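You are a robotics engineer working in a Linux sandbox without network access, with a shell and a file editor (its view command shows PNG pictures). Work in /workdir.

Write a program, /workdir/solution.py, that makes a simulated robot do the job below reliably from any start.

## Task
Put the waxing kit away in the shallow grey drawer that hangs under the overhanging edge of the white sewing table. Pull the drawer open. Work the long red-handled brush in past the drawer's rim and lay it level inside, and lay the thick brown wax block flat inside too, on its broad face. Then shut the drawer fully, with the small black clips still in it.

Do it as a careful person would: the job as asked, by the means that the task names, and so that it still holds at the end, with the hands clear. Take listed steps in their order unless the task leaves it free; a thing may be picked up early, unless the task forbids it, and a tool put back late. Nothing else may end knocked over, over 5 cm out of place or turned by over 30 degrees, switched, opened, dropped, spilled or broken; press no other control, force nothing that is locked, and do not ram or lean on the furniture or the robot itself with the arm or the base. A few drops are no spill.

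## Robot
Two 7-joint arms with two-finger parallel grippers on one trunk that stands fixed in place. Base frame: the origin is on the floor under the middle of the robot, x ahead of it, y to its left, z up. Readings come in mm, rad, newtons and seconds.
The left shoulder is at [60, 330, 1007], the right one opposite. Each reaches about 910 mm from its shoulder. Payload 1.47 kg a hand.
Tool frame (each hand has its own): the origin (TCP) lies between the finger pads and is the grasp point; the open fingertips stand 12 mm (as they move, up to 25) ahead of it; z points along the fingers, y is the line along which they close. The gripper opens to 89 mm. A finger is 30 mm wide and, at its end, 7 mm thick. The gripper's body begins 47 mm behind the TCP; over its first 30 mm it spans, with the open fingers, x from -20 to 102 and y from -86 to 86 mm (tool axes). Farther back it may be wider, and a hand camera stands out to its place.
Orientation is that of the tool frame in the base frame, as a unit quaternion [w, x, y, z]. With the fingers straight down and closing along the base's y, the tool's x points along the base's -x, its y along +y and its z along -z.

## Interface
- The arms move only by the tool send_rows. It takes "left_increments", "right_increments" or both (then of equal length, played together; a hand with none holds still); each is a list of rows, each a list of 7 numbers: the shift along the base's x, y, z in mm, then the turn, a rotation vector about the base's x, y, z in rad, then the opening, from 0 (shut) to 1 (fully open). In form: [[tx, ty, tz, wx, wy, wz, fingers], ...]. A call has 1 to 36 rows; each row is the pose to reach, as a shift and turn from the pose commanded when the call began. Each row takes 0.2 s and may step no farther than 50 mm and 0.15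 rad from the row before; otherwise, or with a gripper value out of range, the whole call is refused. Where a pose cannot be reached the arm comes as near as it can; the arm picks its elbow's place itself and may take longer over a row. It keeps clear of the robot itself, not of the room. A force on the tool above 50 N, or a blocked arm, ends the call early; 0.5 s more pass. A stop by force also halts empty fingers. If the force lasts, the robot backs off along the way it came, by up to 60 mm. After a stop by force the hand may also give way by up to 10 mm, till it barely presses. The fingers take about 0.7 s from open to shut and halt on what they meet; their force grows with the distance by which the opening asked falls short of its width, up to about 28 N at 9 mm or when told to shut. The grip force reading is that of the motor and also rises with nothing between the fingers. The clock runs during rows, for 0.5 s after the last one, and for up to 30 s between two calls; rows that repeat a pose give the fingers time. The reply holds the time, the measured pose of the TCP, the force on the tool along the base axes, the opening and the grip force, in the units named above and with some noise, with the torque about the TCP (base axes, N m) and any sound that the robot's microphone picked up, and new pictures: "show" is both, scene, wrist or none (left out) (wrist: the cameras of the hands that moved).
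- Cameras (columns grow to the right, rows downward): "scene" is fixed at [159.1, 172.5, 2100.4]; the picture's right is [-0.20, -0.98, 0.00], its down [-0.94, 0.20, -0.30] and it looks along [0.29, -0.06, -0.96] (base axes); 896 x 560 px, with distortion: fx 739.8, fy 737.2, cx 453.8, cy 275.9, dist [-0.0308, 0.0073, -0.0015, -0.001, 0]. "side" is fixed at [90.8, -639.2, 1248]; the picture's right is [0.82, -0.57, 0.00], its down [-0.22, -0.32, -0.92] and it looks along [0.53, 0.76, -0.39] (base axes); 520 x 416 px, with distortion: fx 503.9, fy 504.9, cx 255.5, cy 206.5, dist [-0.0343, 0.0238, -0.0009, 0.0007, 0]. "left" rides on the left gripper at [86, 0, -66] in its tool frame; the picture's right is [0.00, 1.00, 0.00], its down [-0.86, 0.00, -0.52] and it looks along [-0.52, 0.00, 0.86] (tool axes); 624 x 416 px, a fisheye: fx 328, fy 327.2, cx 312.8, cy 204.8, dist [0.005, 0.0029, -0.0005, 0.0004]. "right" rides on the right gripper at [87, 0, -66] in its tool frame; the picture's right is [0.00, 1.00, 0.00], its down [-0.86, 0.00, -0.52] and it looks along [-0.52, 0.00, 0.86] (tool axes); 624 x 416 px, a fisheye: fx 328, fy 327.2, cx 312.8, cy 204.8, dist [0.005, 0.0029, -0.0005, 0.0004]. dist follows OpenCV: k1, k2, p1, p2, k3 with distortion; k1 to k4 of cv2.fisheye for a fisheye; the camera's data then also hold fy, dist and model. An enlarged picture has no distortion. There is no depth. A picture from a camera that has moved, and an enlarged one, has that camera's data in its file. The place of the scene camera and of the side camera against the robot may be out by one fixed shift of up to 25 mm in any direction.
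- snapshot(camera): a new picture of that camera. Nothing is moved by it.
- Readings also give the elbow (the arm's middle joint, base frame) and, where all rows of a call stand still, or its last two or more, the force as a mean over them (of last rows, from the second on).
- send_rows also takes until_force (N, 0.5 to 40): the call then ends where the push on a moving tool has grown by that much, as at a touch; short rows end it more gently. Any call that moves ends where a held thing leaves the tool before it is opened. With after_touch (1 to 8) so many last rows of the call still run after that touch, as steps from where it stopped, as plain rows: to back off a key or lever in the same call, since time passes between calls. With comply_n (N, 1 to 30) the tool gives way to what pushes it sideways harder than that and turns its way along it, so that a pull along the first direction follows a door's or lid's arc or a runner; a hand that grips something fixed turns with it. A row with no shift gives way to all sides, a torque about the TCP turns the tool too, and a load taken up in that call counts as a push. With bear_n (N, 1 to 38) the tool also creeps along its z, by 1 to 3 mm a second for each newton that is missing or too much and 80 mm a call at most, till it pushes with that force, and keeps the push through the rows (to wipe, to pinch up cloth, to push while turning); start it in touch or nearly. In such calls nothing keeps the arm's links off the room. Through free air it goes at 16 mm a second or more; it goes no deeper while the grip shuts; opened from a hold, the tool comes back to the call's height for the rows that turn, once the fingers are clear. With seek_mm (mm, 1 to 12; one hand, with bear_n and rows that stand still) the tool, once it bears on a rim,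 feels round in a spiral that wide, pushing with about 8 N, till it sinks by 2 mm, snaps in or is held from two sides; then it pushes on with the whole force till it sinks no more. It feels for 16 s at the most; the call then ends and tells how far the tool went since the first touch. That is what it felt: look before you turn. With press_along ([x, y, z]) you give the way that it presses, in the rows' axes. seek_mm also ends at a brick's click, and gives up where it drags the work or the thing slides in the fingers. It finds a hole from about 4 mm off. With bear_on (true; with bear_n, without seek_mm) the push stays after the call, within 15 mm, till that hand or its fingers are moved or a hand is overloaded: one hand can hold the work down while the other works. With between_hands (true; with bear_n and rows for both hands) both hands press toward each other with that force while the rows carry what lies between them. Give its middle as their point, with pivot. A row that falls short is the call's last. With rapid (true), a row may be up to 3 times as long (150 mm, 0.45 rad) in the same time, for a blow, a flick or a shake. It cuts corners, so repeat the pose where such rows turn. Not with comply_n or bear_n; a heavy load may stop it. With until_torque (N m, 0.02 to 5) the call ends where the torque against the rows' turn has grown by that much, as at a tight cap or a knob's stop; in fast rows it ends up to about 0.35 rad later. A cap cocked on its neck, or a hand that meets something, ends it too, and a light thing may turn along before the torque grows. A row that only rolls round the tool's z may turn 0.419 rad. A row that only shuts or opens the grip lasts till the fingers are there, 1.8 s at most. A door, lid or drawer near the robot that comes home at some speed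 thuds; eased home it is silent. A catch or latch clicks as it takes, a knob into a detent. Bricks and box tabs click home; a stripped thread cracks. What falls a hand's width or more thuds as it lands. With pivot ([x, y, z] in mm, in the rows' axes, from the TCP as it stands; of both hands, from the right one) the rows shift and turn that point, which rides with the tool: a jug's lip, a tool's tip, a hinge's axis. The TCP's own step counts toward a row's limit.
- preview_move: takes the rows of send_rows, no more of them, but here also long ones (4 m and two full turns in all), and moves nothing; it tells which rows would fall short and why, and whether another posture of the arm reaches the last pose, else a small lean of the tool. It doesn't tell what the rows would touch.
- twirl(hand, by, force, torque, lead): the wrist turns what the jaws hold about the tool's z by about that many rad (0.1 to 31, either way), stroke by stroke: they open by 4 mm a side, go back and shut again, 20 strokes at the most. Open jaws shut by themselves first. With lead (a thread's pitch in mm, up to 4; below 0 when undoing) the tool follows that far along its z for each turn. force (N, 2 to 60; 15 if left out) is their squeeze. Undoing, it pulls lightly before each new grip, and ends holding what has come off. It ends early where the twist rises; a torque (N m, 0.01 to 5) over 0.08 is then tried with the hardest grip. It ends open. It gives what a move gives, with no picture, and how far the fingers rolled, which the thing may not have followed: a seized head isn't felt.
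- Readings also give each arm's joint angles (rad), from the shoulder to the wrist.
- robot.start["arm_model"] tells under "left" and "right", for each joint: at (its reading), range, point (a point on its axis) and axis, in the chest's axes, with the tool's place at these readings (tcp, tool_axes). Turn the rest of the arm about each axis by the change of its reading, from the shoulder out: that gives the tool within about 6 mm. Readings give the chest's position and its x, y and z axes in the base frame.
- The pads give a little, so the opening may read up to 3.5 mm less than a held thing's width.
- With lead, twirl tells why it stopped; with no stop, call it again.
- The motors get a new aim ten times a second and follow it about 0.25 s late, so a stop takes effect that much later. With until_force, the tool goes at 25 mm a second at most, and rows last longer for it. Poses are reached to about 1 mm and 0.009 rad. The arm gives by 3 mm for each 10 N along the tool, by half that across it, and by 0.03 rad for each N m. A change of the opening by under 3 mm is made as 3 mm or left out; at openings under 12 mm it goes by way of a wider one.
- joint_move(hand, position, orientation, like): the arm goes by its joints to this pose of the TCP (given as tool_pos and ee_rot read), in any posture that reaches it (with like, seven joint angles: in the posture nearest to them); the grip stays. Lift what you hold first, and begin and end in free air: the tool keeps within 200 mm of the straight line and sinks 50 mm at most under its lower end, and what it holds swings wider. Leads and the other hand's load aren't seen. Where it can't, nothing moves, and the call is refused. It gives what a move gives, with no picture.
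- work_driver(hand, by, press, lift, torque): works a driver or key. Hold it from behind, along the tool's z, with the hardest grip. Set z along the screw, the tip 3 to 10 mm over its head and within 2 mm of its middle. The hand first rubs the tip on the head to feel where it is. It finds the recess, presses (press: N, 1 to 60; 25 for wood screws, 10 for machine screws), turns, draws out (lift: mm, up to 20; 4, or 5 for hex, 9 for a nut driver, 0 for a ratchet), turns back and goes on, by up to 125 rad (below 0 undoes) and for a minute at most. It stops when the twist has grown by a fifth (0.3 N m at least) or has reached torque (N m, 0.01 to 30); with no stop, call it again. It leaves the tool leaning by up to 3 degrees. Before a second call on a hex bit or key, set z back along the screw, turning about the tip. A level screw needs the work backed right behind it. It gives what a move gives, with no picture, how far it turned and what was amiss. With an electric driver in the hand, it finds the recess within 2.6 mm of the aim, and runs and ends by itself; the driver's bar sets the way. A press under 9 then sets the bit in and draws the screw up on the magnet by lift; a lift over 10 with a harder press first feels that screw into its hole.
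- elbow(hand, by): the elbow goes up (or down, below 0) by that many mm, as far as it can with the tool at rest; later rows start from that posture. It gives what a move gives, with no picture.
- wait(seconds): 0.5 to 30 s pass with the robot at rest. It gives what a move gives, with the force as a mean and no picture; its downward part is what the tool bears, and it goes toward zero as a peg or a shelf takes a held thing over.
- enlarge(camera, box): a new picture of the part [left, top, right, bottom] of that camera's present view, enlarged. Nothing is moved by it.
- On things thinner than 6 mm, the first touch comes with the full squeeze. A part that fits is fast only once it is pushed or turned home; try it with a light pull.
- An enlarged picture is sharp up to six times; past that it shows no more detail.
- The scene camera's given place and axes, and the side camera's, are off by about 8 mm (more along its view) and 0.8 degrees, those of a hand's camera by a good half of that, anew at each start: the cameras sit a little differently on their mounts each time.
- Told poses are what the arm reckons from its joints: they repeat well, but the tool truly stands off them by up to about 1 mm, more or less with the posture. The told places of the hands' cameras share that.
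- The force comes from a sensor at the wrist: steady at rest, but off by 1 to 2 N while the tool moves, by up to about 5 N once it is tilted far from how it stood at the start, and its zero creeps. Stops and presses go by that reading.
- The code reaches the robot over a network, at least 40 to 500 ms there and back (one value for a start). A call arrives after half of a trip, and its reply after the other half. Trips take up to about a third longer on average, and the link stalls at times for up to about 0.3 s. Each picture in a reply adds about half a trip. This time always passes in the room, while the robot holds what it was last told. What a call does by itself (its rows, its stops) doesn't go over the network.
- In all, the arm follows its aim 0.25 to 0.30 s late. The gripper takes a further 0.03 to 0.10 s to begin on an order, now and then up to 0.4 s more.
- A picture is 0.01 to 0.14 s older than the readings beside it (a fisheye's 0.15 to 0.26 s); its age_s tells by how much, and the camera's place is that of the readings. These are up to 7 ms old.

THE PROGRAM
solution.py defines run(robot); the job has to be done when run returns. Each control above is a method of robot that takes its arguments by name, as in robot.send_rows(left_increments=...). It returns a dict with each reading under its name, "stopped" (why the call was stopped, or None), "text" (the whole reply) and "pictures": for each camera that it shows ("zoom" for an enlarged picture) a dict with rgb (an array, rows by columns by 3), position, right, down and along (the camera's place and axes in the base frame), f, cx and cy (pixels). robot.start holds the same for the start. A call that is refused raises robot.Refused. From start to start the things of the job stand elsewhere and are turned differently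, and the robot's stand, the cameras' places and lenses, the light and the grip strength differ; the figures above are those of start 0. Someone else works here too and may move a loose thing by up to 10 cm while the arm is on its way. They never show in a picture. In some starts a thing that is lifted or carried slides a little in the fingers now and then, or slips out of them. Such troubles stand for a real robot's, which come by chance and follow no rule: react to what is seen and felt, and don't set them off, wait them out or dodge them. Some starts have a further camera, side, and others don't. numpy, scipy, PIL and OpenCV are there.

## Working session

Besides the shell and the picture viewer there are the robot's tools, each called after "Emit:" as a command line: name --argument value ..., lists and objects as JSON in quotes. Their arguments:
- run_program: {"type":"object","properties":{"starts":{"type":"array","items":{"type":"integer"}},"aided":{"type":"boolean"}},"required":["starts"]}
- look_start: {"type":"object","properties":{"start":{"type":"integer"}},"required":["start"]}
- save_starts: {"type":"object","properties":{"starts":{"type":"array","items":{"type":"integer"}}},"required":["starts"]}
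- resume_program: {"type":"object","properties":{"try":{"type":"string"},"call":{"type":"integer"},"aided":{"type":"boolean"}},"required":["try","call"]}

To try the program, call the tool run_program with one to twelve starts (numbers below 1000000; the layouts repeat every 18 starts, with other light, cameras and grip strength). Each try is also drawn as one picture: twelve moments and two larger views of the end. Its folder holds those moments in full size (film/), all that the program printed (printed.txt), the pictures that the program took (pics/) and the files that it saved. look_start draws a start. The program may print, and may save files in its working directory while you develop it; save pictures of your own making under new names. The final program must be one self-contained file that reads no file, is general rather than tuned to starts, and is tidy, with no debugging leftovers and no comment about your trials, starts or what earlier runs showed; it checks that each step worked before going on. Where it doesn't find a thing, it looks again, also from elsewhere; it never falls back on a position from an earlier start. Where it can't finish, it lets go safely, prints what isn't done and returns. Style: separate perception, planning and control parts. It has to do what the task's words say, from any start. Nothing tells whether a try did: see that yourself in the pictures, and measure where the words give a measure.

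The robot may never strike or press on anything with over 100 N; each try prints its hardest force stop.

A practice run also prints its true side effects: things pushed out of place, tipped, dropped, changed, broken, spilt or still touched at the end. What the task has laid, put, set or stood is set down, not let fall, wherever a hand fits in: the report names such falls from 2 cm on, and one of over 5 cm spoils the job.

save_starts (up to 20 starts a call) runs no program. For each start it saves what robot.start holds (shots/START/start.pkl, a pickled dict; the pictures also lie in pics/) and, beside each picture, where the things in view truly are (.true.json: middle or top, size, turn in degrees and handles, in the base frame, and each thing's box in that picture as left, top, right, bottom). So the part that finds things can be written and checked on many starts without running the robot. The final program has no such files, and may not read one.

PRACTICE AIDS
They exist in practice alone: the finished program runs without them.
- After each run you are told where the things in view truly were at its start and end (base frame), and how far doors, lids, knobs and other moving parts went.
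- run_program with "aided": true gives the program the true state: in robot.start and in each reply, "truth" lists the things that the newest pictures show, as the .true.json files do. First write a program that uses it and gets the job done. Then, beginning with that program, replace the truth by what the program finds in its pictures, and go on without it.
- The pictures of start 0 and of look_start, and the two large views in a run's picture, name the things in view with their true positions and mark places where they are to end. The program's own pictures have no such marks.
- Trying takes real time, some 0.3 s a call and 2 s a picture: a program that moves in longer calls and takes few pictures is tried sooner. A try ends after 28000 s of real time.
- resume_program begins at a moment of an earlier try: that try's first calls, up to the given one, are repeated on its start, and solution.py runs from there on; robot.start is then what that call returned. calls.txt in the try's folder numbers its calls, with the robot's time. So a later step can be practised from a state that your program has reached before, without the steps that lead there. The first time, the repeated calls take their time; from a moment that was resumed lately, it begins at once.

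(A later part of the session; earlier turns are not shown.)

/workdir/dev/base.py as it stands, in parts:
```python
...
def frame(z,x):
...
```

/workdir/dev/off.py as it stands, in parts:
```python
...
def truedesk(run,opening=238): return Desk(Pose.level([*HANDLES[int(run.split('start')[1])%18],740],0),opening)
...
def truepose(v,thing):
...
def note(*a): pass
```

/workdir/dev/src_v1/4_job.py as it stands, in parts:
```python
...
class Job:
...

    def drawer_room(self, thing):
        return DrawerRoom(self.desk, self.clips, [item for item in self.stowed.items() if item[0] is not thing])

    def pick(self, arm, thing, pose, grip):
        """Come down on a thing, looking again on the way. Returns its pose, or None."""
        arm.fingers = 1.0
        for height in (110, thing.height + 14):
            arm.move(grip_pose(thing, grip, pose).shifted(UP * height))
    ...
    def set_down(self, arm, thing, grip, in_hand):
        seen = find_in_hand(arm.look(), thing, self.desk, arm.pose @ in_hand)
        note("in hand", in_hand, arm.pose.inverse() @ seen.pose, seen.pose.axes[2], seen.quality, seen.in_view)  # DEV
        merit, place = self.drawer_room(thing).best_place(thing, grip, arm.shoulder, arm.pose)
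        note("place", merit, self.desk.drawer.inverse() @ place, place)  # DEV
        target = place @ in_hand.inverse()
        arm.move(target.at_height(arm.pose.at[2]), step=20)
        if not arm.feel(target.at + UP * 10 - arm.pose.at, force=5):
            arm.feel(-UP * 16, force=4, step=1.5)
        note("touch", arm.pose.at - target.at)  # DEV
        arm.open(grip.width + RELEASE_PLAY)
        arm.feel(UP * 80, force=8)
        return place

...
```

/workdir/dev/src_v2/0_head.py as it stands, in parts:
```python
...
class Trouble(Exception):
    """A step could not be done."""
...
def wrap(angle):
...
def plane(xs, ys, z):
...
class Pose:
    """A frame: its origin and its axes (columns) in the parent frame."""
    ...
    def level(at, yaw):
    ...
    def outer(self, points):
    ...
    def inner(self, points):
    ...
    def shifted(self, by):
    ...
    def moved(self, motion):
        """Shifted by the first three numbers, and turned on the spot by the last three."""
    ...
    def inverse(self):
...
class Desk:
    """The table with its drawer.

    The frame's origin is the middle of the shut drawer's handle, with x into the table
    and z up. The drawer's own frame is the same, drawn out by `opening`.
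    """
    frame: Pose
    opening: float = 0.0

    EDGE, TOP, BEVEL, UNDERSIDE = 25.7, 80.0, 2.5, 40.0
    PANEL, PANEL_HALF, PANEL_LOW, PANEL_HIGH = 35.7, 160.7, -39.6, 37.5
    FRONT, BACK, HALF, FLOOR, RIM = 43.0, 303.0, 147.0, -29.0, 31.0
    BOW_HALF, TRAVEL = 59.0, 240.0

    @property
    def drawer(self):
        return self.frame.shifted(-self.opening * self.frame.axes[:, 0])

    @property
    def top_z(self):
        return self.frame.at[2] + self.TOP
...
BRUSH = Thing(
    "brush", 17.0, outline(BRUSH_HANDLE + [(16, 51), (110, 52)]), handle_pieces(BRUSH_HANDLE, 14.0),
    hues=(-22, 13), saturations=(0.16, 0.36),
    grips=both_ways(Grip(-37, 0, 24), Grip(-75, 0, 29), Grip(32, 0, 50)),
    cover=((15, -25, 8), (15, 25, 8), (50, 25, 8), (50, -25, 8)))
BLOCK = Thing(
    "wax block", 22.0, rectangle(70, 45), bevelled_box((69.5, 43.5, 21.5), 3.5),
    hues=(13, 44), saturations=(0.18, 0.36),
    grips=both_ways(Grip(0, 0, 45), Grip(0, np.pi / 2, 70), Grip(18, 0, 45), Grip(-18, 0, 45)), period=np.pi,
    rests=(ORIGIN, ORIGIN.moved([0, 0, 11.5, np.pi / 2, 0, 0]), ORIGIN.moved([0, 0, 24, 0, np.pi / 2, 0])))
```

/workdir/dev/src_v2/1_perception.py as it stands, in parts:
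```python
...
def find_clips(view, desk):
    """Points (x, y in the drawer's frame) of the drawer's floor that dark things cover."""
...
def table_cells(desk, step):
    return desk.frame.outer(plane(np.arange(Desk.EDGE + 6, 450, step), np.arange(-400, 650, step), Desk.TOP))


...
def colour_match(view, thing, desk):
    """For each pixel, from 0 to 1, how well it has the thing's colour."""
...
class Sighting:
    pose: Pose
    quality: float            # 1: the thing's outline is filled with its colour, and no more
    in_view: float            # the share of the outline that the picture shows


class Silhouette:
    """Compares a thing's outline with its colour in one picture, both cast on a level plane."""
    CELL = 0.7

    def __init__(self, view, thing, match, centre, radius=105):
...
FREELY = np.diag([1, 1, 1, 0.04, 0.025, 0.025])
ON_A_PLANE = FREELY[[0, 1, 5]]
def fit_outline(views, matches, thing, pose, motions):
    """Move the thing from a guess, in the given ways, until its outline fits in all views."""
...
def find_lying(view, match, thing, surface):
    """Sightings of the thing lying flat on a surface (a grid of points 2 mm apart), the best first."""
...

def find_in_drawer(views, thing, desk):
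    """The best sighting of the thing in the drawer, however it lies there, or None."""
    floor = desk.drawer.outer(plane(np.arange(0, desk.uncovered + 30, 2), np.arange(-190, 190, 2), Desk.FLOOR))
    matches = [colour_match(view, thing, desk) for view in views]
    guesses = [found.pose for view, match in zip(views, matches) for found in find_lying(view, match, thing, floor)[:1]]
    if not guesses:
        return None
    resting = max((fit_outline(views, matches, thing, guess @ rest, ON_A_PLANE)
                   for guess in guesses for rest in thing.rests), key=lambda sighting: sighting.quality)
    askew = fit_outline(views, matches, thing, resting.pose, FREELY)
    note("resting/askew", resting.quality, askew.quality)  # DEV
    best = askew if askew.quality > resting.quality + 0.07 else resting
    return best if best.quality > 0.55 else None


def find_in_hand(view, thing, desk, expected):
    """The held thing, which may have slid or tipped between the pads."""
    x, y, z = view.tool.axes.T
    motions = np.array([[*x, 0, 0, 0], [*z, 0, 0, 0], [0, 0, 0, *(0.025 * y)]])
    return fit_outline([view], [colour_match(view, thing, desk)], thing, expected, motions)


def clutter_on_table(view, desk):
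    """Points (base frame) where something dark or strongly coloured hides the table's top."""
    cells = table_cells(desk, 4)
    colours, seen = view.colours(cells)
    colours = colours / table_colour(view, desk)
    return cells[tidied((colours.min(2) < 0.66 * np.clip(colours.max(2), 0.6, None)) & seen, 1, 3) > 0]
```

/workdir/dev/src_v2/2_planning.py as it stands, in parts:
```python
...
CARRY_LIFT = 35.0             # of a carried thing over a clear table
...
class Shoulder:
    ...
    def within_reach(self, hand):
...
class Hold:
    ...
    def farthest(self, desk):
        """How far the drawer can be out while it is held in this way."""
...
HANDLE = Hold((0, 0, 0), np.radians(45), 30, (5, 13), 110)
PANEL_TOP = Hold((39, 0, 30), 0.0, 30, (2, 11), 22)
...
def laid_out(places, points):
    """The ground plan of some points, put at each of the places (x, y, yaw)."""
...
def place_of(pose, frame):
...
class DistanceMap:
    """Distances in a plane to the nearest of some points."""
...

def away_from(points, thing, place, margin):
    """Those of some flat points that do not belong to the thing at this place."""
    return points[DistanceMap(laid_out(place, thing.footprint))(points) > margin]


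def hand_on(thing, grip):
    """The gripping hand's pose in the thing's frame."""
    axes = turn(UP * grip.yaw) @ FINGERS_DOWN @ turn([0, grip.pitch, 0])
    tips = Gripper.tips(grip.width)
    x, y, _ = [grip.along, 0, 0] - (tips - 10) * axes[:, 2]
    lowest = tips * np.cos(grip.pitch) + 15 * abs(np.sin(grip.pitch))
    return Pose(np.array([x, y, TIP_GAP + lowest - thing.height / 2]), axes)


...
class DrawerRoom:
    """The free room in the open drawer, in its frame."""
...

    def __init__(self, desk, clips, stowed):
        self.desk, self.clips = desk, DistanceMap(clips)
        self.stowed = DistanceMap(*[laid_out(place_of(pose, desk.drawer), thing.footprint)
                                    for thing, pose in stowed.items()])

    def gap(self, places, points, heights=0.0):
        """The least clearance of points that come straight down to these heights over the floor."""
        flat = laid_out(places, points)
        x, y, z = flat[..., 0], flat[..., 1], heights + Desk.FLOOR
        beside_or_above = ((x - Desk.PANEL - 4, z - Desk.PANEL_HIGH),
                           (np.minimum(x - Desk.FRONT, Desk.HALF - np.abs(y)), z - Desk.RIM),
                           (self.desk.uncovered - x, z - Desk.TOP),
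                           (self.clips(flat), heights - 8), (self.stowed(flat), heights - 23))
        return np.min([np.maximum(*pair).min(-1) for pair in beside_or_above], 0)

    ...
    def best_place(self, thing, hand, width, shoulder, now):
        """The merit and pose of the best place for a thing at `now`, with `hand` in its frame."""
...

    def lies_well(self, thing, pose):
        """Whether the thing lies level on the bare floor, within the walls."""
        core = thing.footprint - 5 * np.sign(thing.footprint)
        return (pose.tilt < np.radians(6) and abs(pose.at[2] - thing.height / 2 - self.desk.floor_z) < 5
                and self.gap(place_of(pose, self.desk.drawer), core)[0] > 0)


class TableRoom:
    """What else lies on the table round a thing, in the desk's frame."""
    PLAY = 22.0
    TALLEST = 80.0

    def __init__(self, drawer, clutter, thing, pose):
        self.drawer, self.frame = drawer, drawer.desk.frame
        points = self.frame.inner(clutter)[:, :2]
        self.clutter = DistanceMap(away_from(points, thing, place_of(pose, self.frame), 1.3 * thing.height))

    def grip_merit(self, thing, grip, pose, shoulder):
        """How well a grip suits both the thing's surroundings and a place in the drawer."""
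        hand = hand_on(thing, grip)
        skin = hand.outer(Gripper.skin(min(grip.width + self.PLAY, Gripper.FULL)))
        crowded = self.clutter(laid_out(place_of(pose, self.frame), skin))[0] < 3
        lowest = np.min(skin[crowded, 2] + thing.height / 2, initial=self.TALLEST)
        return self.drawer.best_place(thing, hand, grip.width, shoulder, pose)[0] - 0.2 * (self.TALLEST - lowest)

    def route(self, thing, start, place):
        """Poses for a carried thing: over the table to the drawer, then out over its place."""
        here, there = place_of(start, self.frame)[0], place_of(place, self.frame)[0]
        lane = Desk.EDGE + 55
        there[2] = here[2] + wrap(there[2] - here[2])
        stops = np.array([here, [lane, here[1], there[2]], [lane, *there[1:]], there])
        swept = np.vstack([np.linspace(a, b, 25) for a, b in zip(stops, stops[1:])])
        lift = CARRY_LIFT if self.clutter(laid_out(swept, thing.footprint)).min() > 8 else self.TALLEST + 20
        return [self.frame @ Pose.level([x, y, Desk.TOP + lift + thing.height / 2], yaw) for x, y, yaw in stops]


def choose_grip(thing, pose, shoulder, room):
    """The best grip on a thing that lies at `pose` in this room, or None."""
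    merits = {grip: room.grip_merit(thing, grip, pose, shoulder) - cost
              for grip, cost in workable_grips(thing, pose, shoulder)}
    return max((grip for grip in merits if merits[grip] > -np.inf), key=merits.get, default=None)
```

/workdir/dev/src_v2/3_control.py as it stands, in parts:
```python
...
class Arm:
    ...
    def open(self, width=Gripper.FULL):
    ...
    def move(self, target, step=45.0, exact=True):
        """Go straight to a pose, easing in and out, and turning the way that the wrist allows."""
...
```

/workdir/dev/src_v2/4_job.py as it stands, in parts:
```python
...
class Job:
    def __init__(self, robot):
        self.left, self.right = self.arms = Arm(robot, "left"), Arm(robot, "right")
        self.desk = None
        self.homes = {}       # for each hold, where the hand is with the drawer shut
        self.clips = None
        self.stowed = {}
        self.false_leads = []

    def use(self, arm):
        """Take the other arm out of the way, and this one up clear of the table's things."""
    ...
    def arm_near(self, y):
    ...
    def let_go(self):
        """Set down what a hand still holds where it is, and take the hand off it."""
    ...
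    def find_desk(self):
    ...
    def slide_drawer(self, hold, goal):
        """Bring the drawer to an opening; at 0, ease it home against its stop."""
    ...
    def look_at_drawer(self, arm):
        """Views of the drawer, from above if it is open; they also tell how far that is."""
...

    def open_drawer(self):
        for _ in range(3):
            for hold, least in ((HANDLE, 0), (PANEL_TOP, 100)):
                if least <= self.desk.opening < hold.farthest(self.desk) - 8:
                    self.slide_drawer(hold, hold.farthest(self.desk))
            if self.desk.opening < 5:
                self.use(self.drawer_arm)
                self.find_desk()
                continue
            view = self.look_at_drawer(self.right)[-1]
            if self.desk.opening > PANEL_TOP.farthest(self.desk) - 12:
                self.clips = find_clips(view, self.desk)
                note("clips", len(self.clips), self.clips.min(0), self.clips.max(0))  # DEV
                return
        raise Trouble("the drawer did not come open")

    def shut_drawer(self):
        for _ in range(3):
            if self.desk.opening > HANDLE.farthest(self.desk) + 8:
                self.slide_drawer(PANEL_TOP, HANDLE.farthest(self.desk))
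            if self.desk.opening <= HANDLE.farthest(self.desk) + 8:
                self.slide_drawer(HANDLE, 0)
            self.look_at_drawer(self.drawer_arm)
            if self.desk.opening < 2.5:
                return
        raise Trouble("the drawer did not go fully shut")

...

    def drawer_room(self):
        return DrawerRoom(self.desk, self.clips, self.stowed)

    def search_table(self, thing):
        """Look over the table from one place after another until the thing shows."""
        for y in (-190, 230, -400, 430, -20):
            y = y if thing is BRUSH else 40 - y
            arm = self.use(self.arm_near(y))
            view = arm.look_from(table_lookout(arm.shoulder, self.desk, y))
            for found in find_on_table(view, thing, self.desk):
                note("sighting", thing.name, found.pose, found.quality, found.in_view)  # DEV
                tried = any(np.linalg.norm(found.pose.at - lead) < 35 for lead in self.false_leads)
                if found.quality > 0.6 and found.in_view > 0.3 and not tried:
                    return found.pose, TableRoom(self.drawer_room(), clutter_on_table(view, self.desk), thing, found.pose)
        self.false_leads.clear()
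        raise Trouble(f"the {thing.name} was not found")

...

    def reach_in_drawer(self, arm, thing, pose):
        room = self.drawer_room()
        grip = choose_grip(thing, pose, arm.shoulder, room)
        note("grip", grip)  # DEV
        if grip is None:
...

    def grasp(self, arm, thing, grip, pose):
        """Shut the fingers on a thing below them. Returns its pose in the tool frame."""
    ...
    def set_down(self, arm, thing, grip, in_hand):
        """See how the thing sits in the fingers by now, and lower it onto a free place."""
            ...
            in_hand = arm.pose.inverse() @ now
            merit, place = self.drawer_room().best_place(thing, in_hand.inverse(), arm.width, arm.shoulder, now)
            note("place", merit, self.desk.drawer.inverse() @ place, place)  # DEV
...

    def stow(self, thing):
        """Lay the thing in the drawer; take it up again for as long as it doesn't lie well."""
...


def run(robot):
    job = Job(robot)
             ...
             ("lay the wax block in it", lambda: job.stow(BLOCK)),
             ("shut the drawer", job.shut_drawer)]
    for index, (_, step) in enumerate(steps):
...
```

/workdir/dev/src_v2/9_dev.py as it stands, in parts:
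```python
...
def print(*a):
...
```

View /workdir/pics/a.png

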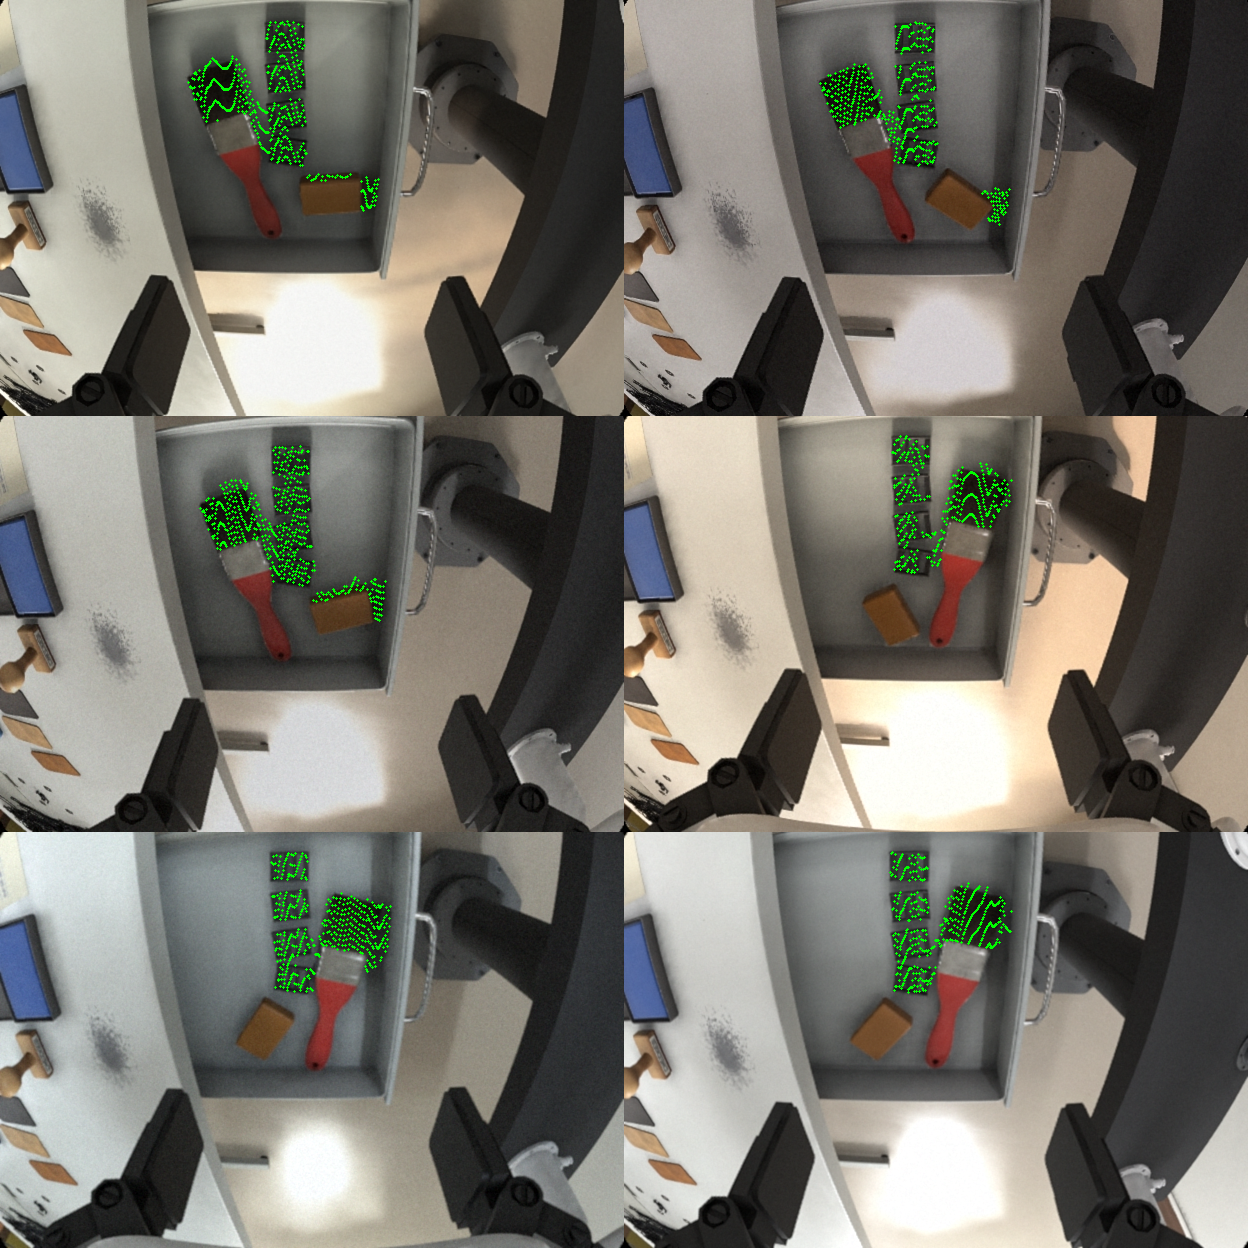

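```bash
cd /workdir && cat > /tmp/e.py <<'E'
def sub(f,a,b):
    p='/workdir/dev/src/'+f; s=open(p).read(); assert s.count(a)==1,(f,a,s.count(a)); open(p,'w').write(s.replace(a,b))
def between(f,a,b,new):
    p='/workdir/dev/src/'+f; s=open(p).read(); assert s.count(a)==1,(f,a,s.count(a)); i=s.index(a); j=s.index(b,i); open(p,'w').write(s[:i]+new+s[j:])
E
cp /tmp/e.py dev/edit.py
cat > /tmp/t.py <<'E'
exec(open('/workdir/dev/edit.py').read())
H,PE,PL,C,J='0_head.py','1_perception.py','2_planning.py','3_control.py','4_job.py'
sub(H,"    FRONT, BACK, HALF, FLOOR, RIM = 43.0, 303.0, 147.0, -29.0, 31.0\n","    FRONT, HALF, FLOOR, RIM = 43.0, 147.0, -29.0, 31.0\n")
sub(H,"    EDGE, TOP, BEVEL, UNDERSIDE = 25.7, 80.0, 2.5, 40.0\n","    EDGE, TOP, BEVEL, UNDERSIDE = 25.7, 80.0, 2.5, 40.0\n    RIGHT_END, LEFT_END = -400.0, 650.0\n")
sub(H,"ORIGIN.moved([0, 0, 24, 0, np.pi / 2, 0])))\n","ORIGIN.moved([0, 0, 24, 0, np.pi / 2, 0])))\nKIT = (BRUSH, BLOCK)\n")
sub(PE,"    return desk.frame.outer(plane(np.arange(Desk.EDGE + 6, 450, step), np.arange(-400, 650, step), Desk.TOP))\n",
"""    xs, ys = np.arange(Desk.EDGE + 6, 450, step), np.arange(Desk.RIGHT_END, Desk.LEFT_END, step)
    return desk.frame.outer(plane(xs, ys, Desk.TOP))
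""")
between(PE,"def find_in_drawer(","def clutter_on_table",'''def find_in_drawer(views, thing, desk):
    """The pose of the thing in the drawer, however it lies there, or None."""
    floor = desk.drawer.outer(plane(np.arange(0, desk.uncovered + 30, 2), np.arange(-190, 190, 2), Desk.FLOOR))
    matches = [colour_match(view, thing, desk) for view in views]
    guesses = [found.pose for view, match in zip(views, matches)
               for found in find_lying(view, match, thing, floor)[:1]]
    if not guesses:
        return None
    resting = best_of(fit_outline(views, matches, thing, guess @ rest, ON_A_PLANE)
                      for guess in guesses for rest in thing.rests)
    askew = fit_outline(views, matches, thing, resting.pose, FREELY)
    note("resting/askew", resting.quality, askew.quality)  # DEV
    best = askew if askew.quality > resting.quality + 0.07 else resting
    on_table = desk.drawer.inner(best.pose.at)[0] > desk.uncovered
    return best.pose if best.quality > 0.55 and not on_table else None


def find_in_hand(view, thing, desk, expected):
    """The held thing, which may have slid or tipped between the pads."""
    x, y, z = view.tool.axes.T
    motions = np.array([[*x, 0, 0, 0], [*z, 0, 0, 0], [0, 0, 0, *(0.025 * y)]])
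    match = colour_match(view, thing, desk)
    sightings = []
    for slide in (0, -20, 20, -40, 40):
        sightings.append(fit_outline([view], [match], thing, expected.shifted(slide * x), motions))
        if sightings[-1].quality > 0.8:
            break
    return best_of(sightings)


''')
sub(PE,'''    in_view: float            # the share of the outline that the picture shows

''','''    in_view: float            # the share of the outline that the picture shows


def best_of(sightings):
    return max(sightings, key=lambda sighting: sighting.quality)

''')
between(PL,"def away_from(","def hand_on(",'''def footprints(things, frame):
    """Distances, in the ground plan of a frame, to some things (a dict of their poses)."""
    return DistanceMap(*[laid_out(place_of(pose, frame), thing.footprint) for thing, pose in things.items()])


def updated_clips(known, seen, things, desk):
    """The dark points just seen in the drawer; where things hide or shade its floor, those known before."""
    distance, shade = footprints(things, desk.drawer), 20
    return np.vstack([seen[distance(seen) > shade], known[distance(known) <= shade]])


''')
between(PL,"    def __init__(self, desk, clips, stowed):","    def gap(",'''    def __init__(self, desk, clips, stowed):
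        self.desk, self.clips, self.stowed = desk, DistanceMap(clips), footprints(stowed, desk.drawer)

''')
between(PL,"    def lies_well(","class TableRoom",'''    def lies_well(self, thing, pose):
        """Whether the thing lies level on the bare floor, within the walls."""
        slope, lift = np.arcsin(pose.axes[2, 0]), pose.at[2] - thing.height / 2 - self.desk.floor_z
        core = thing.footprint - 5 * np.sign(thing.footprint)
        return (abs(slope) < np.radians(6) and pose.tilt < np.radians(15) and abs(lift) < 5
                and self.gap(place_of(pose, self.desk.drawer), core)[0] > 0)


''')
sub(PL,"        self.clutter = DistanceMap(away_from(points, thing, place_of(pose, self.frame), 1.3 * thing.height))\n",
"        self.clutter = DistanceMap(points[footprints({thing: pose}, self.frame)(points) > 1.3 * thing.height])\n")
between(PL,'''    def route(self, thing, start, place):''',"def choose_grip",'''    def is_clear(self, thing, stops):
        """Whether the thing passes over nothing from stop to stop; a wide turn may go either way round."""
        legs = list(zip(stops, stops[1:]))
        legs += [(a, a + [0, 0, 2 * np.pi]) for a, b in legs if abs(b[2] - a[2]) > 1]
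        swept = np.vstack([np.linspace(a, b, 40) for a, b in legs])
        return self.clutter(laid_out(swept, thing.footprint)).min() > 5

    def route(self, thing, start, place):
        """Poses for a carried thing: over the table, turned where there is room, then out over its place."""
        here, there = place_of(start, self.frame)[0], place_of(place, self.frame)[0]
        there[2] = here[2] + wrap(there[2] - here[2])
        turning_ys = np.clip(here[1] + np.arange(-200, 201, 25), Desk.RIGHT_END + 70, Desk.LEFT_END - 70)
        routes = [np.array([here, [self.LANE, y, here[2]], [self.LANE, y, there[2]],
                            [self.LANE, there[1] + aside, there[2]], there])
                  for aside in (0, -25, 25, -50, 50)
                  for y in sorted(turning_ys, key=lambda y: 2 * abs(y - here[1]) + abs(y - there[1]))]
        clear = next((stops for stops in routes if self.is_clear(thing, stops)), None)
        stops, lift = (routes[0], self.TALLEST + 20) if clear is None else (clear, CARRY_LIFT)
        return [self.frame @ Pose.level([x, y, Desk.TOP + lift + thing.height / 2], yaw) for x, y, yaw in stops]


''')
sub(PL,"    TALLEST = 80.0\n","    TALLEST = 80.0\n    LANE = Desk.EDGE + 55     # things are carried along the table's edge, this far in\n")
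sub(J,'''        self.clips = None
        self.stowed = {}
''','''        self.inside = {}      # the poses of the kit's things that are in the drawer
        self.clips = np.zeros((0, 2))
        self.clip_area = 0
''')
between(J,"    def open_drawer(","    def shut_drawer",'''    def look_inside(self):
        """Note how the kit and the clips lie in the drawer, always seen from the same side."""
        views = self.look_at_drawer(self.right)
        poses = {thing: find_in_drawer(views, thing, self.desk) for thing in KIT}
        self.inside = {thing: pose for thing, pose in poses.items() if pose is not None}
        self.clips = updated_clips(self.clips, find_clips(views[-1], self.desk), self.inside, self.desk)
        note("inside", [(t.name, p, np.degrees(p.tilt)) for t, p in self.inside.items()])  # DEV
        note("clips", len(self.clips), self.clips.min(0), self.clips.max(0))  # DEV

    def open_drawer(self):
        enough = PANEL_TOP.farthest(self.desk) - 12
        for _ in range(3):
            for hold, least in ((HANDLE, 0), (PANEL_TOP, 100)):
                if least <= self.desk.opening < hold.farthest(self.desk) - 8:
                    self.slide_drawer(hold, hold.farthest(self.desk))
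            if self.desk.opening < 5:
                self.use(self.drawer_arm)
                self.find_desk()
            elif self.desk.opening < enough:
                self.look_at_drawer(self.right)
            else:
                self.look_inside()
                if self.desk.opening >= enough:
                    self.clip_area = len(self.clips)
                    return
        raise Trouble("the drawer did not come open")

''')
sub(J,'''    def drawer_room(self):
        return DrawerRoom(self.desk, self.clips, self.stowed)
''','''    def drawer_room(self, thing):
        others = {other: pose for other, pose in self.inside.items() if other is not thing}
        return DrawerRoom(self.desk, self.clips, others)

    def lies_well(self, thing):
        return thing in self.inside and self.drawer_room(thing).lies_well(thing, self.inside[thing])
''')
sub(J,"                    return found.pose, TableRoom(self.drawer_room(), clutter_on_table(view, self.desk), thing, found.pose)\n",
"""                    clutter = clutter_on_table(view, self.desk)
                    return found.pose, TableRoom(self.drawer_room(thing), clutter, thing, found.pose)
""")
sub(J,'''    def reach_in_drawer(self, arm, thing, pose):
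        room = self.drawer_room()
''','''    def reach_in_drawer(self, thing):
        """Bring a hand over the thing where it lies in the drawer."""
        pose, room = self.inside[thing], self.drawer_room(thing)
        arm = self.use(self.arm_near(pose.at[1]))
''')
sub(J,"            merit, place = self.drawer_room().best_place(","            merit, place = self.drawer_room(thing).best_place(")
between(J,"    def stow(","def run(",'''    def carry_in(self, thing):
        reach = self.reach_in_drawer if thing in self.inside else self.reach_on_table
        arm, grip, pose, room = reach(thing)
        in_hand = self.grasp(arm, thing, grip, pose)
        _, place = self.drawer_room(thing).best_place(thing, in_hand.inverse(), arm.width, arm.shoulder, pose)
        for stop in room.route(thing, pose, place):
            arm.move(arm.shoulder.within_reach(stop @ in_hand.inverse()), step=25)
        self.set_down(arm, thing, grip, in_hand)

    def stow(self, thing):
        """Lay the thing in the drawer; take it up again if it fell in or doesn't lie well."""
        for _ in range(7):
            fell = False
            try:
                self.carry_in(thing)
            except Trouble as trouble:
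                print("Setback:", trouble)
                fell = isinstance(trouble, Slipped)
                self.let_go()
            self.look_inside()
            if self.lies_well(thing) and not fell:
                return
        raise Trouble(f"the {thing.name} could not be laid in the drawer")

    def check_contents(self):
        for thing in KIT:
            if not self.lies_well(thing):
                self.stow(thing)
        if len(self.clips) < 0.8 * self.clip_area:
            raise Trouble("not all of the clips show in the drawer")


''')
sub(J,'''             ("shut the drawer", job.shut_drawer)]''','''             ("check what is in it", job.check_contents),
             ("shut the drawer", job.shut_drawer)]''')
E
python3 /tmp/t.py && dev/build.sh && cat > /tmp/t.py <<'E'
exec(open('/workdir/dev/off.py').read())
R=Shoulder(np.array([60,-330,1007.]),-1); Lf=Shoulder(np.array([60,330,1007.]),1)
import re
for r in sorted(os.path.basename(p) for p in glob.glob('/workdir/runs/01[123]_*')):
    V=views(r); d=truedesk(r); L=open(f'/workdir/runs/{r}/log.txt').read().split('\n')
    clips=find_clips(V[9],d); o=[r]; inside={}
    for thing,sh in ((BRUSH,R),(BLOCK,Lf)):
        i=[k for k,l in enumerate(L) if l.startswith('# sighting '+thing.name)][0]; v=V[int(L[i-1].split()[2])]
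        pose=truepose(v,thing); dr=DrawerRoom(d,clips,inside); room=TableRoom(dr,clutter_on_table(v,d),thing,pose)
        g=choose_grip(thing,pose,sh,room); m,pl=dr.best_place(thing,hand_on(thing,g),g.width,sh,pose); inside[thing]=pl
        t=time.time(); rt=room.route(thing,pose,pl)
        o.append('| z%.0f '%rt[0].at[2]+' '.join('%.0f,%.0f@%.0f'%(*d.frame.inner(p.at)[:2],np.degrees(p.yaw)) for p in rt[::2])+' exit %.0f %.1fs'%(rt[3].at[1]-rt[4].at[1],time.time()-t))
    print(*o)
E
python3 /tmp/t.py
```

```text
011_start1 | z864 59,-122@-86 81,-122@-102 -136,27@-102 exit -50 0.0s | z866 78,151@-29 81,151@-63 -56,87@-63 exit 0 0.0s
011_start10 | z864 89,-312@89 81,-312@105 -126,-24@105 exit 0 0.0s | z866 261,299@-91 81,299@-38 -68,84@-38 exit 0 0.0s
011_start16 | z928 103,-275@-112 81,-275@-38 -90,62@-38 exit 0 0.0s | z866 264,315@-138 81,315@180 -150,-70@180 exit 0 0.0s
011_start2 | z864 154,-250@4 81,-250@-75 -42,30@-75 exit 0 0.0s | z866 150,310@-8 81,310@0 -148,-60@0 exit 0 0.0s
011_start8 | z928 74,-170@76 81,-170@132 -88,33@132 exit 0 0.0s | z866 227,232@-161 81,232@-123 -40,93@-123 exit 0 0.0s
012_start1 | z864 59,-122@-86 81,-122@-102 -138,29@-102 exit -25 0.0s | z866 78,151@-29 81,151@-65 -58,87@-65 exit 0 0.0s
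012_start2 | z864 154,-250@4 81,-250@-102 -138,29@-102 exit 0 0.0s | z866 150,310@-8 81,310@-60 -58,83@-60 exit 0 0.0s
012_start3 | z864 62,-266@-83 81,-266@-75 -40,29@-75 exit 0 0.0s | z866 78,206@59 81,206@12 -142,67@12 exit 0 0.0s
012_start4 | z864 154,-254@-50 81,-254@-75 -40,29@-75 exit -25 0.0s | z866 63,171@-81 81,171@-168 -142,67@-168 exit 0 0.0s
012_start5 | z864 79,-169@-89 81,-169@-102 -138,29@-102 exit 0 0.0s | z866 173,173@-121 81,173@-35 -50,63@-35 exit 0 0.0s
012_start7 | z864 84,-78@-99 81,-78@-102 -136,27@-102 exit 0 0.0s | z866 150,231@148 81,231@118 -56,83@118 exit 0 0.0s
012_start9 | z864 95,-101@90 81,-201@-102 -138,30@-102 exit 0 0.0s | z866 104,242@-141 81,242@-135 -48,80@-135 exit 0 0.0s
013_start0 | z864 66,-123@82 81,-198@-103 -139,30@-103 exit 0 0.0s | z866 208,434@171 81,434@-125 -52,81@-125 exit 0 0.0s
013_start11 | z864 74,-159@73 81,-159@93 -141,0@93 exit 0 0.0s | z866 110,354@-125 81,354@-123 -56,83@-123 exit 0 0.0s
013_start12 | z864 84,-288@58 81,-288@-102 -138,30@-102 exit -50 0.0s | z866 93,149@100 81,149@55 -54,83@55 exit 0 0.0s
013_start13 | z864 70,-172@-69 81,-172@-102 -138,29@-102 exit 0 0.0s | z866 223,398@9 81,398@60 -52,81@60 exit 0 0.0s
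013_start14 | z864 101,-292@77 81,-292@-102 -138,30@-102 exit 0 0.0s | z866 189,234@-71 81,234@-62 -53,80@-62 exit 0 0.0s
013_start15 | z864 87,-56@-79 81,-56@-75 -38,30@-75 exit 0 0.0s | z866 153,206@-83 81,206@-168 -142,67@-168 exit 0 0.0s
013_start17 | z864 74,-49@99 81,101@-102 -138,27@-102 exit 0 0.0s | z866 64,281@-169 81,281@118 -56,84@118 exit 0 0.0s
013_start6 | z864 111,-291@76 81,-291@-102 -138,26@-102 exit 0 0.0s | z866 122,310@-20 81,310@-130 -51,80@-130 exit 0 0.0s
```

Emit:
run_program --starts '[100,101,102,103,104,105,106,107,108,109,110,111]'

```text
start 100: the program ran to its end; ended at 283 s after 103 calls; force stops 0; side effects: none; picture: runs/014_start100/film.png
truly, at the start (base frame, mm): sewing table drawer middle [660.0, 100.0, 727.0], slid to 0.0 (shut 0.0, open 240.0); paint brush middle [594.0, -212.0, 828.0], turned 89.0 degrees; leather wax block middle [766.0, 399.0, 831.0], turned -91.0 degrees; draw cord job card middle [702.0, -83.0, 820.0], turned -84.0 degrees; ink pad middle [725.0, 50.0, 828.0], turned -90.0 degrees; rubber stamp middle [720.0, 150.0, 859.0], turned -90.0 degrees
truly, at the end (base frame, mm): sewing table drawer middle [660.0, 100.0, 727.0], slid to 0.0 (shut 0.0, open 240.0); paint brush middle [603.0, 126.0, 720.0], turned -102.0 degrees; leather wax block middle [687.0, 183.0, 723.0], turned -125.0 degrees; ink pad middle [725.0, 50.0, 828.0], turned -90.0 degrees; rubber stamp middle [720.0, 150.0, 859.0], turned -90.0 degrees; ladder lock middle [655.0, 120.0, 715.0], turned -100.0 degrees; ladder lock middle [655.0, 78.0, 715.0], turned -83.0 degrees; ladder lock middle [655.0, 36.0, 715.0], turned -85.0 degrees; ladder lock middle [655.0, -6.0, 715.0], turned -91.0 degrees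; draw cord job card middle [702.0, -83.0, 820.0], turned -84.0 degrees
truly, parts that move: sewing table drawer slides from 0 (shut) to 240 (open) mm: 0 at the start, 0 to 237.3 on the way, 0 at the end; right buckle barb slides from 0 (shut) to 4 (open) mm: -0 at the start, -0 to -0 on the way, -0 at the end; digital scale tare button slides from 0 (shut) to 2 (open) mm: -0 at the start, -0 to -0 on the way, -0 at the end; air valve ball slides from 0 (shut) to 2 (open) mm: -0 at the start, -0 to -0 on the way, -0 at the end; left buckle barb slides from 0 (shut) to 4 (open) mm: -0 at the start, -0 to -0 on the way, -0 at the end
Done

start 101: the program ran to its end; ended at 281 s after 98 calls; force stops 0; side effects: none; picture: runs/014_start101/film.png
truly, at the start (base frame, mm): sewing table drawer middle [760.0, -100.0, 727.0], slid to 0.0 (shut 0.0, open 240.0); paint brush middle [679.0, -259.0, 828.0], turned 73.0 degrees; leather wax block middle [715.0, 254.0, 831.0], turned -125.0 degrees
truly, at the end (base frame, mm): sewing table drawer middle [760.0, -100.0, 727.0], slid to -0.0 (shut 0.0, open 240.0); paint brush middle [705.0, -73.0, 720.0], turned -102.0 degrees; leather wax block middle [795.0, -21.0, 723.0], turned -132.0 degrees; ink pad middle [825.0, -150.0, 828.0], turned -90.0 degrees; rubber stamp middle [820.0, -50.0, 859.0], turned -90.0 degrees; draw cord job card middle [802.0, -283.0, 820.0], turned -84.0 degrees; leather tab job card middle [825.0, -422.0, 820.0], turned -98.0 degrees
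truly, parts that move: sewing table drawer slides from 0 (shut) to 240 (open) mm: 0 at the start, 0 to 238.4 on the way, -0 at the end; left buckle barb slides from 0 (shut) to 4 (open) mm: -0 at the start, -0 to -0 on the way, -0 at the end
Done

start 102: the program ran to its end; ended at 285 s after 99 calls; force stops 0; side effects: none; picture: runs/014_start102/film.png
truly, at the start (base frame, mm): sewing table drawer middle [710.0, 0.0, 727.0], slid to 0.0 (shut 0.0, open 240.0); paint brush middle [639.0, -288.0, 828.0], turned 58.0 degrees; leather wax block middle [648.0, 149.0, 831.0], turned 100.0 degrees; draw cord job card middle [752.0, -183.0, 820.0], turned -84.0 degrees; ink pad middle [775.0, -50.0, 828.0], turned -90.0 degrees; leather tab job card middle [775.0, -322.0, 820.0], turned -98.0 degrees; rubber stamp middle [770.0, 50.0, 859.0], turned -90.0 degrees
truly, at the end (base frame, mm): sewing table drawer middle [710.0, 0.0, 727.0], slid to 0.0 (shut 0.0, open 240.0); paint brush middle [754.0, 28.0, 720.0], turned -76.0 degrees; leather wax block middle [665.0, 85.0, 723.0], turned 47.0 degrees; ink pad middle [775.0, -50.0, 828.0], turned -90.0 degrees; rubber stamp middle [770.0, 50.0, 859.0], turned -90.0 degrees; draw cord job card middle [752.0, -183.0, 820.0], turned -84.0 degrees; leather tab job card middle [775.0, -322.0, 820.0], turned -98.0 degrees
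truly, parts that move: sewing table drawer slides from 0 (shut) to 240 (open) mm: 0 at the start, 0 to 237.6 on the way, 0 at the end; left buckle barb slides from 0 (shut) to 4 (open) mm: -0 at the start, -0 to -0 on the way, -0 at the end
Done

start 103: the program ran to its end; ended at 319 s after 109 calls; force stops 0; side effects: none; picture: runs/014_start103/film.png
truly, at the start (base frame, mm): sewing table drawer middle [710.0, -150.0, 727.0], slid to 0.0 (shut 0.0, open 240.0); paint brush middle [625.0, -322.0, 828.0], turned -69.0 degrees; leather wax block middle [778.0, 248.0, 831.0], turned 9.0 degrees; rubber stamp middle [770.0, -100.0, 859.0], turned -90.0 degrees
truly, at the end (base frame, mm): sewing table drawer middle [710.0, -150.0, 727.0], slid to -0.0 (shut 0.0, open 240.0); paint brush middle [657.0, -119.0, 720.0], turned -103.0 degrees; leather wax block middle [739.0, -67.0, 723.0], turned -63.0 degrees; ink pad middle [775.0, -200.0, 828.0], turned -90.0 degrees; rubber stamp middle [770.0, -100.0, 859.0], turned -90.0 degrees; draw cord job card middle [752.0, -333.0, 820.0], turned -84.0 degrees; leather tab job card middle [775.0, -472.0, 820.0], turned -98.0 degrees
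truly, parts that move: sewing table drawer slides from 0 (shut) to 240 (open) mm: 0 at the start, 0 to 237.4 on the way, -0 at the end; air valve ball slides from 0 (shut) to 2 (open) mm: -0 at the start, -0 to -0 on the way, -0 at the end
Done

start 104: the program ran to its end; ended at 283 s after 103 calls; force stops 0; side effects: none; picture: runs/014_start104/film.png
truly, at the start (base frame, mm): sewing table drawer middle [710.0, -50.0, 727.0], slid to 0.0 (shut 0.0, open 240.0); paint brush middle [656.0, -342.0, 828.0], turned 77.0 degrees; leather wax block middle [744.0, 184.0, 831.0], turned -71.0 degrees; draw cord job card middle [752.0, -233.0, 820.0], turned -84.0 degrees; ink pad middle [775.0, -100.0, 828.0], turned -90.0 degrees; leather tab job card middle [775.0, -372.0, 820.0], turned -98.0 degrees
truly, at the end (base frame, mm): sewing table drawer middle [710.0, -50.0, 727.0], slid to 0.0 (shut 0.0, open 240.0); paint brush middle [656.0, -24.0, 720.0], turned -103.0 degrees; leather wax block middle [740.0, 27.0, 723.0], turned -60.0 degrees; ink pad middle [775.0, -100.0, 828.0], turned -90.0 degrees; rubber stamp middle [770.0, 0.0, 859.0], turned -90.0 degrees; draw cord job card middle [752.0, -233.0, 820.0], turned -84.0 degrees; leather tab job card middle [775.0, -372.0, 820.0], turned -98.0 degrees
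truly, parts that move: sewing table drawer slides from 0 (shut) to 240 (open) mm: 0 at the start, 0 to 237.2 on the way, 0 at the end
Done

start 105: the program ran to its end; ended at 275 s after 97 calls; force stops 0; side effects: none; picture: runs/014_start105/film.png
truly, at the start (base frame, mm): sewing table drawer middle [710.0, -50.0, 727.0], slid to 0.0 (shut 0.0, open 240.0); paint brush middle [642.0, -106.0, 828.0], turned -79.0 degrees; leather wax block middle [708.0, 156.0, 831.0], turned -83.0 degrees
truly, at the end (base frame, mm): sewing table drawer middle [710.0, -50.0, 727.0], slid to 0.0 (shut 0.0, open 240.0); paint brush middle [754.0, -25.0, 720.0], turned -73.0 degrees; leather wax block middle [648.0, 15.0, 723.0], turned -169.0 degrees; ink pad middle [775.0, -100.0, 828.0], turned -90.0 degrees; rubber stamp middle [770.0, 0.0, 859.0], turned -90.0 degrees; draw cord job card middle [752.0, -233.0, 820.0], turned -84.0 degrees; leather tab job card middle [775.0, -372.0, 820.0], turned -98.0 degrees
truly, parts that move: sewing table drawer slides from 0 (shut) to 240 (open) mm: 0 at the start, 0 to 237.1 on the way, 0 at the end
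Done

start 106: the program ran to its end; ended at 285 s after 114 calls; force stops 0; side effects: none; picture: runs/014_start106/film.png
truly, at the start (base frame, mm): sewing table drawer middle [560.0, 0.0, 727.0], slid to 0.0 (shut 0.0, open 240.0); paint brush middle [508.0, -275.0, 828.0], turned -112.0 degrees; leather wax block middle [669.0, 315.0, 831.0], turned -138.0 degrees; rubber stamp middle [620.0, 50.0, 859.0], turned -90.0 degrees; draw cord job card middle [602.0, -183.0, 820.0], turned -84.0 degrees; ink pad middle [625.0, -50.0, 828.0], turned -90.0 degrees; leather tab job card middle [625.0, -322.0, 820.0], turned -98.0 degrees
truly, at the end (base frame, mm): sewing table drawer middle [560.0, 0.0, 727.0], slid to -0.0 (shut 0.0, open 240.0); paint brush middle [506.0, 28.0, 720.0], turned -103.0 degrees; leather wax block middle [588.0, 82.0, 723.0], turned -130.0 degrees; ink pad middle [625.0, -50.0, 828.0], turned -90.0 degrees; rubber stamp middle [620.0, 50.0, 859.0], turned -90.0 degrees; draw cord job card middle [602.0, -183.0, 820.0], turned -84.0 degrees; leather tab job card middle [625.0, -322.0, 820.0], turned -98.0 degrees
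truly, parts that move: sewing table drawer slides from 0 (shut) to 240 (open) mm: 0 at the start, 0 to 232.5 on the way, -0 at the end; right buckle barb slides from 0 (shut) to 4 (open) mm: -0 at the start, -0 to -0 on the way, -0 at the end; left buckle barb slides from 0 (shut) to 4 (open) mm: -0 at the start, -0 to -0 on the way, -0 at the end
Done

start 107: the program ran to its end; ended at 274 s after 98 calls; force stops 0; side effects: none; picture: runs/014_start107/film.png
truly, at the start (base frame, mm): sewing table drawer middle [660.0, 0.0, 727.0], slid to 0.0 (shut 0.0, open 240.0); paint brush middle [579.0, -49.0, 828.0], turned 99.0 degrees; leather wax block middle [569.0, 281.0, 831.0], turned -169.0 degrees; draw cord job card middle [702.0, -183.0, 820.0], turned -84.0 degrees; ink pad middle [725.0, -50.0, 828.0], turned -90.0 degrees; rubber stamp middle [720.0, 50.0, 859.0], turned -90.0 degrees; leather tab job card middle [725.0, -322.0, 820.0], turned -98.0 degrees
truly, at the end (base frame, mm): sewing table drawer middle [660.0, 0.0, 727.0], slid to 0.0 (shut 0.0, open 240.0); paint brush middle [606.0, 26.0, 720.0], turned -102.0 degrees; leather wax block middle [691.0, 81.0, 723.0], turned 53.0 degrees; ink pad middle [725.0, -50.0, 828.0], turned -90.0 degrees; rubber stamp middle [720.0, 50.0, 859.0], turned -90.0 degrees; draw cord job card middle [702.0, -183.0, 820.0], turned -84.0 degrees; leather tab job card middle [725.0, -322.0, 820.0], turned -98.0 degrees
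truly, parts that move: sewing table drawer slides from 0 (shut) to 240 (open) mm: 0 at the start, 0 to 238.2 on the way, 0 at the end; left buckle barb slides from 0 (shut) to 4 (open) mm: -0 at the start, -0 to -0 on the way, -0 at the end; right buckle barb slides from 0 (shut) to 4 (open) mm: -0 at the start, -0 to -0 on the way, -0 at the end
Done

start 108: the program ran to its end; ended at 279 s after 98 calls; force stops 0; side effects: none; picture: runs/014_start108/film.png
truly, at the start (base frame, mm): sewing table drawer middle [760.0, -50.0, 727.0], slid to 0.0 (shut 0.0, open 240.0); paint brush middle [671.0, -173.0, 828.0], turned 82.0 degrees; leather wax block middle [813.0, 384.0, 831.0], turned 171.0 degrees
truly, at the end (base frame, mm): sewing table drawer middle [760.0, -50.0, 727.0], slid to 0.0 (shut 0.0, open 240.0); paint brush middle [704.0, -26.0, 720.0], turned -102.0 degrees; leather wax block middle [792.0, 28.0, 723.0], turned -122.0 degrees; ink pad middle [825.0, -100.0, 828.0], turned -90.0 degrees; rubber stamp middle [820.0, 0.0, 859.0], turned -90.0 degrees; draw cord job card middle [802.0, -233.0, 820.0], turned -84.0 degrees; leather tab job card middle [825.0, -372.0, 820.0], turned -98.0 degrees
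truly, parts that move: sewing table drawer slides from 0 (shut) to 240 (open) mm: 0 at the start, 0 to 238.1 on the way, 0 at the end; right buckle barb slides from 0 (shut) to 4 (open) mm: -0 at the start, -0 to -0 on the way, -0 at the end; air valve ball slides from 0 (shut) to 2 (open) mm: -0 at the start, -0 to -0 on the way, -0 at the end
Done

start 109: the program ran to its end; ended at 366 s after 120 calls; force stops 0; side effects: none; picture: runs/014_start109/film.png
truly, at the start (base frame, mm): sewing table drawer middle [760.0, -100.0, 727.0], slid to 0.0 (shut 0.0, open 240.0); paint brush middle [664.0, -222.0, 828.0], turned -86.0 degrees; leather wax block middle [683.0, 51.0, 831.0], turned -29.0 degrees; draw cord job card middle [802.0, -283.0, 820.0], turned -84.0 degrees
truly, at the end (base frame, mm): sewing table drawer middle [760.0, -100.0, 727.0], slid to 0.0 (shut 0.0, open 240.0); paint brush middle [803.0, -70.0, 720.0], turned -76.0 degrees; leather wax block middle [701.0, -36.0, 723.0], turned -162.0 degrees; ink pad middle [825.0, -150.0, 828.0], turned -90.0 degrees; rubber stamp middle [820.0, -50.0, 859.0], turned -90.0 degrees; draw cord job card middle [802.0, -283.0, 820.0], turned -84.0 degrees; leather tab job card middle [825.0, -422.0, 820.0], turned -98.0 degrees
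truly, parts that move: sewing table drawer slides from 0 (shut) to 240 (open) mm: 0 at the start, 0 to 238.2 on the way, 0 at the end; right buckle barb slides from 0 (shut) to 4 (open) mm: -0 at the start, -0 to -0 on the way, -0 at the end
Setback: what the left hand held has left the fingers
Setback: the fingers met something on their way to the wax block
Done

start 110: the program ran to its end; ended at 371 s after 119 calls; force stops 0; side effects: none; picture: runs/014_start110/film.png
truly, at the start (base frame, mm): sewing table drawer middle [710.0, -50.0, 727.0], slid to 0.0 (shut 0.0, open 240.0); paint brush middle [709.0, -300.0, 829.0], turned 4.0 degrees; leather wax block middle [705.0, 260.0, 831.0], turned -8.0 degrees; draw cord job card middle [752.0, -233.0, 820.0], turned -84.0 degrees; ink pad middle [775.0, -100.0, 828.0], turned -90.0 degrees; rubber stamp middle [770.0, 0.0, 859.0], turned -90.0 degrees
truly, at the end (base frame, mm): sewing table drawer middle [710.0, -50.0, 727.0], slid to 0.0 (shut 0.0, open 240.0); paint brush middle [752.0, -23.0, 720.0], turned -75.0 degrees; leather wax block middle [664.0, 34.0, 723.0], turned -50.0 degrees; ink pad middle [775.0, -100.0, 828.0], turned -90.0 degrees; rubber stamp middle [770.0, 0.0, 859.0], turned -90.0 degrees; draw cord job card middle [752.0, -233.0, 820.0], turned -84.0 degrees; leather tab job card middle [775.0, -372.0, 820.0], turned -98.0 degrees
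truly, parts that move: sewing table drawer slides from 0 (shut) to 240 (open) mm: 0 at the start, 0 to 238.1 on the way, 0 at the end
Setback: what the left hand held has left the fingers
Done

start 111: the program ran to its end; ended at 295 s after 105 calls; force stops 0; side effects: none; picture: runs/014_start111/film.png
truly, at the start (base frame, mm): sewing table drawer middle [760.0, -50.0, 727.0], slid to 0.0 (shut 0.0, open 240.0); paint brush middle [667.0, -316.0, 828.0], turned -83.0 degrees; leather wax block middle [683.0, 156.0, 831.0], turned 59.0 degrees; rubber stamp middle [820.0, 0.0, 859.0], turned -90.0 degrees; draw cord job card middle [802.0, -233.0, 820.0], turned -84.0 degrees
truly, at the end (base frame, mm): sewing table drawer middle [760.0, -50.0, 727.0], slid to 0.0 (shut 0.0, open 240.0); paint brush middle [708.0, -18.0, 720.0], turned -103.0 degrees; leather wax block middle [796.0, 29.0, 723.0], turned 45.0 degrees; ink pad middle [825.0, -100.0, 828.0], turned -90.0 degrees; rubber stamp middle [820.0, 0.0, 859.0], turned -90.0 degrees; draw cord job card middle [802.0, -233.0, 820.0], turned -84.0 degrees; leather tab job card middle [825.0, -372.0, 820.0], turned -98.0 degrees
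truly, parts that move: sewing table drawer slides from 0 (shut) to 240 (open) mm: 0 at the start, 0 to 238 on the way, 0 at the end; right buckle barb slides from 0 (shut) to 4 (open) mm: -0 at the start, -0 to -0 on the way, -0 at the end
Done
```

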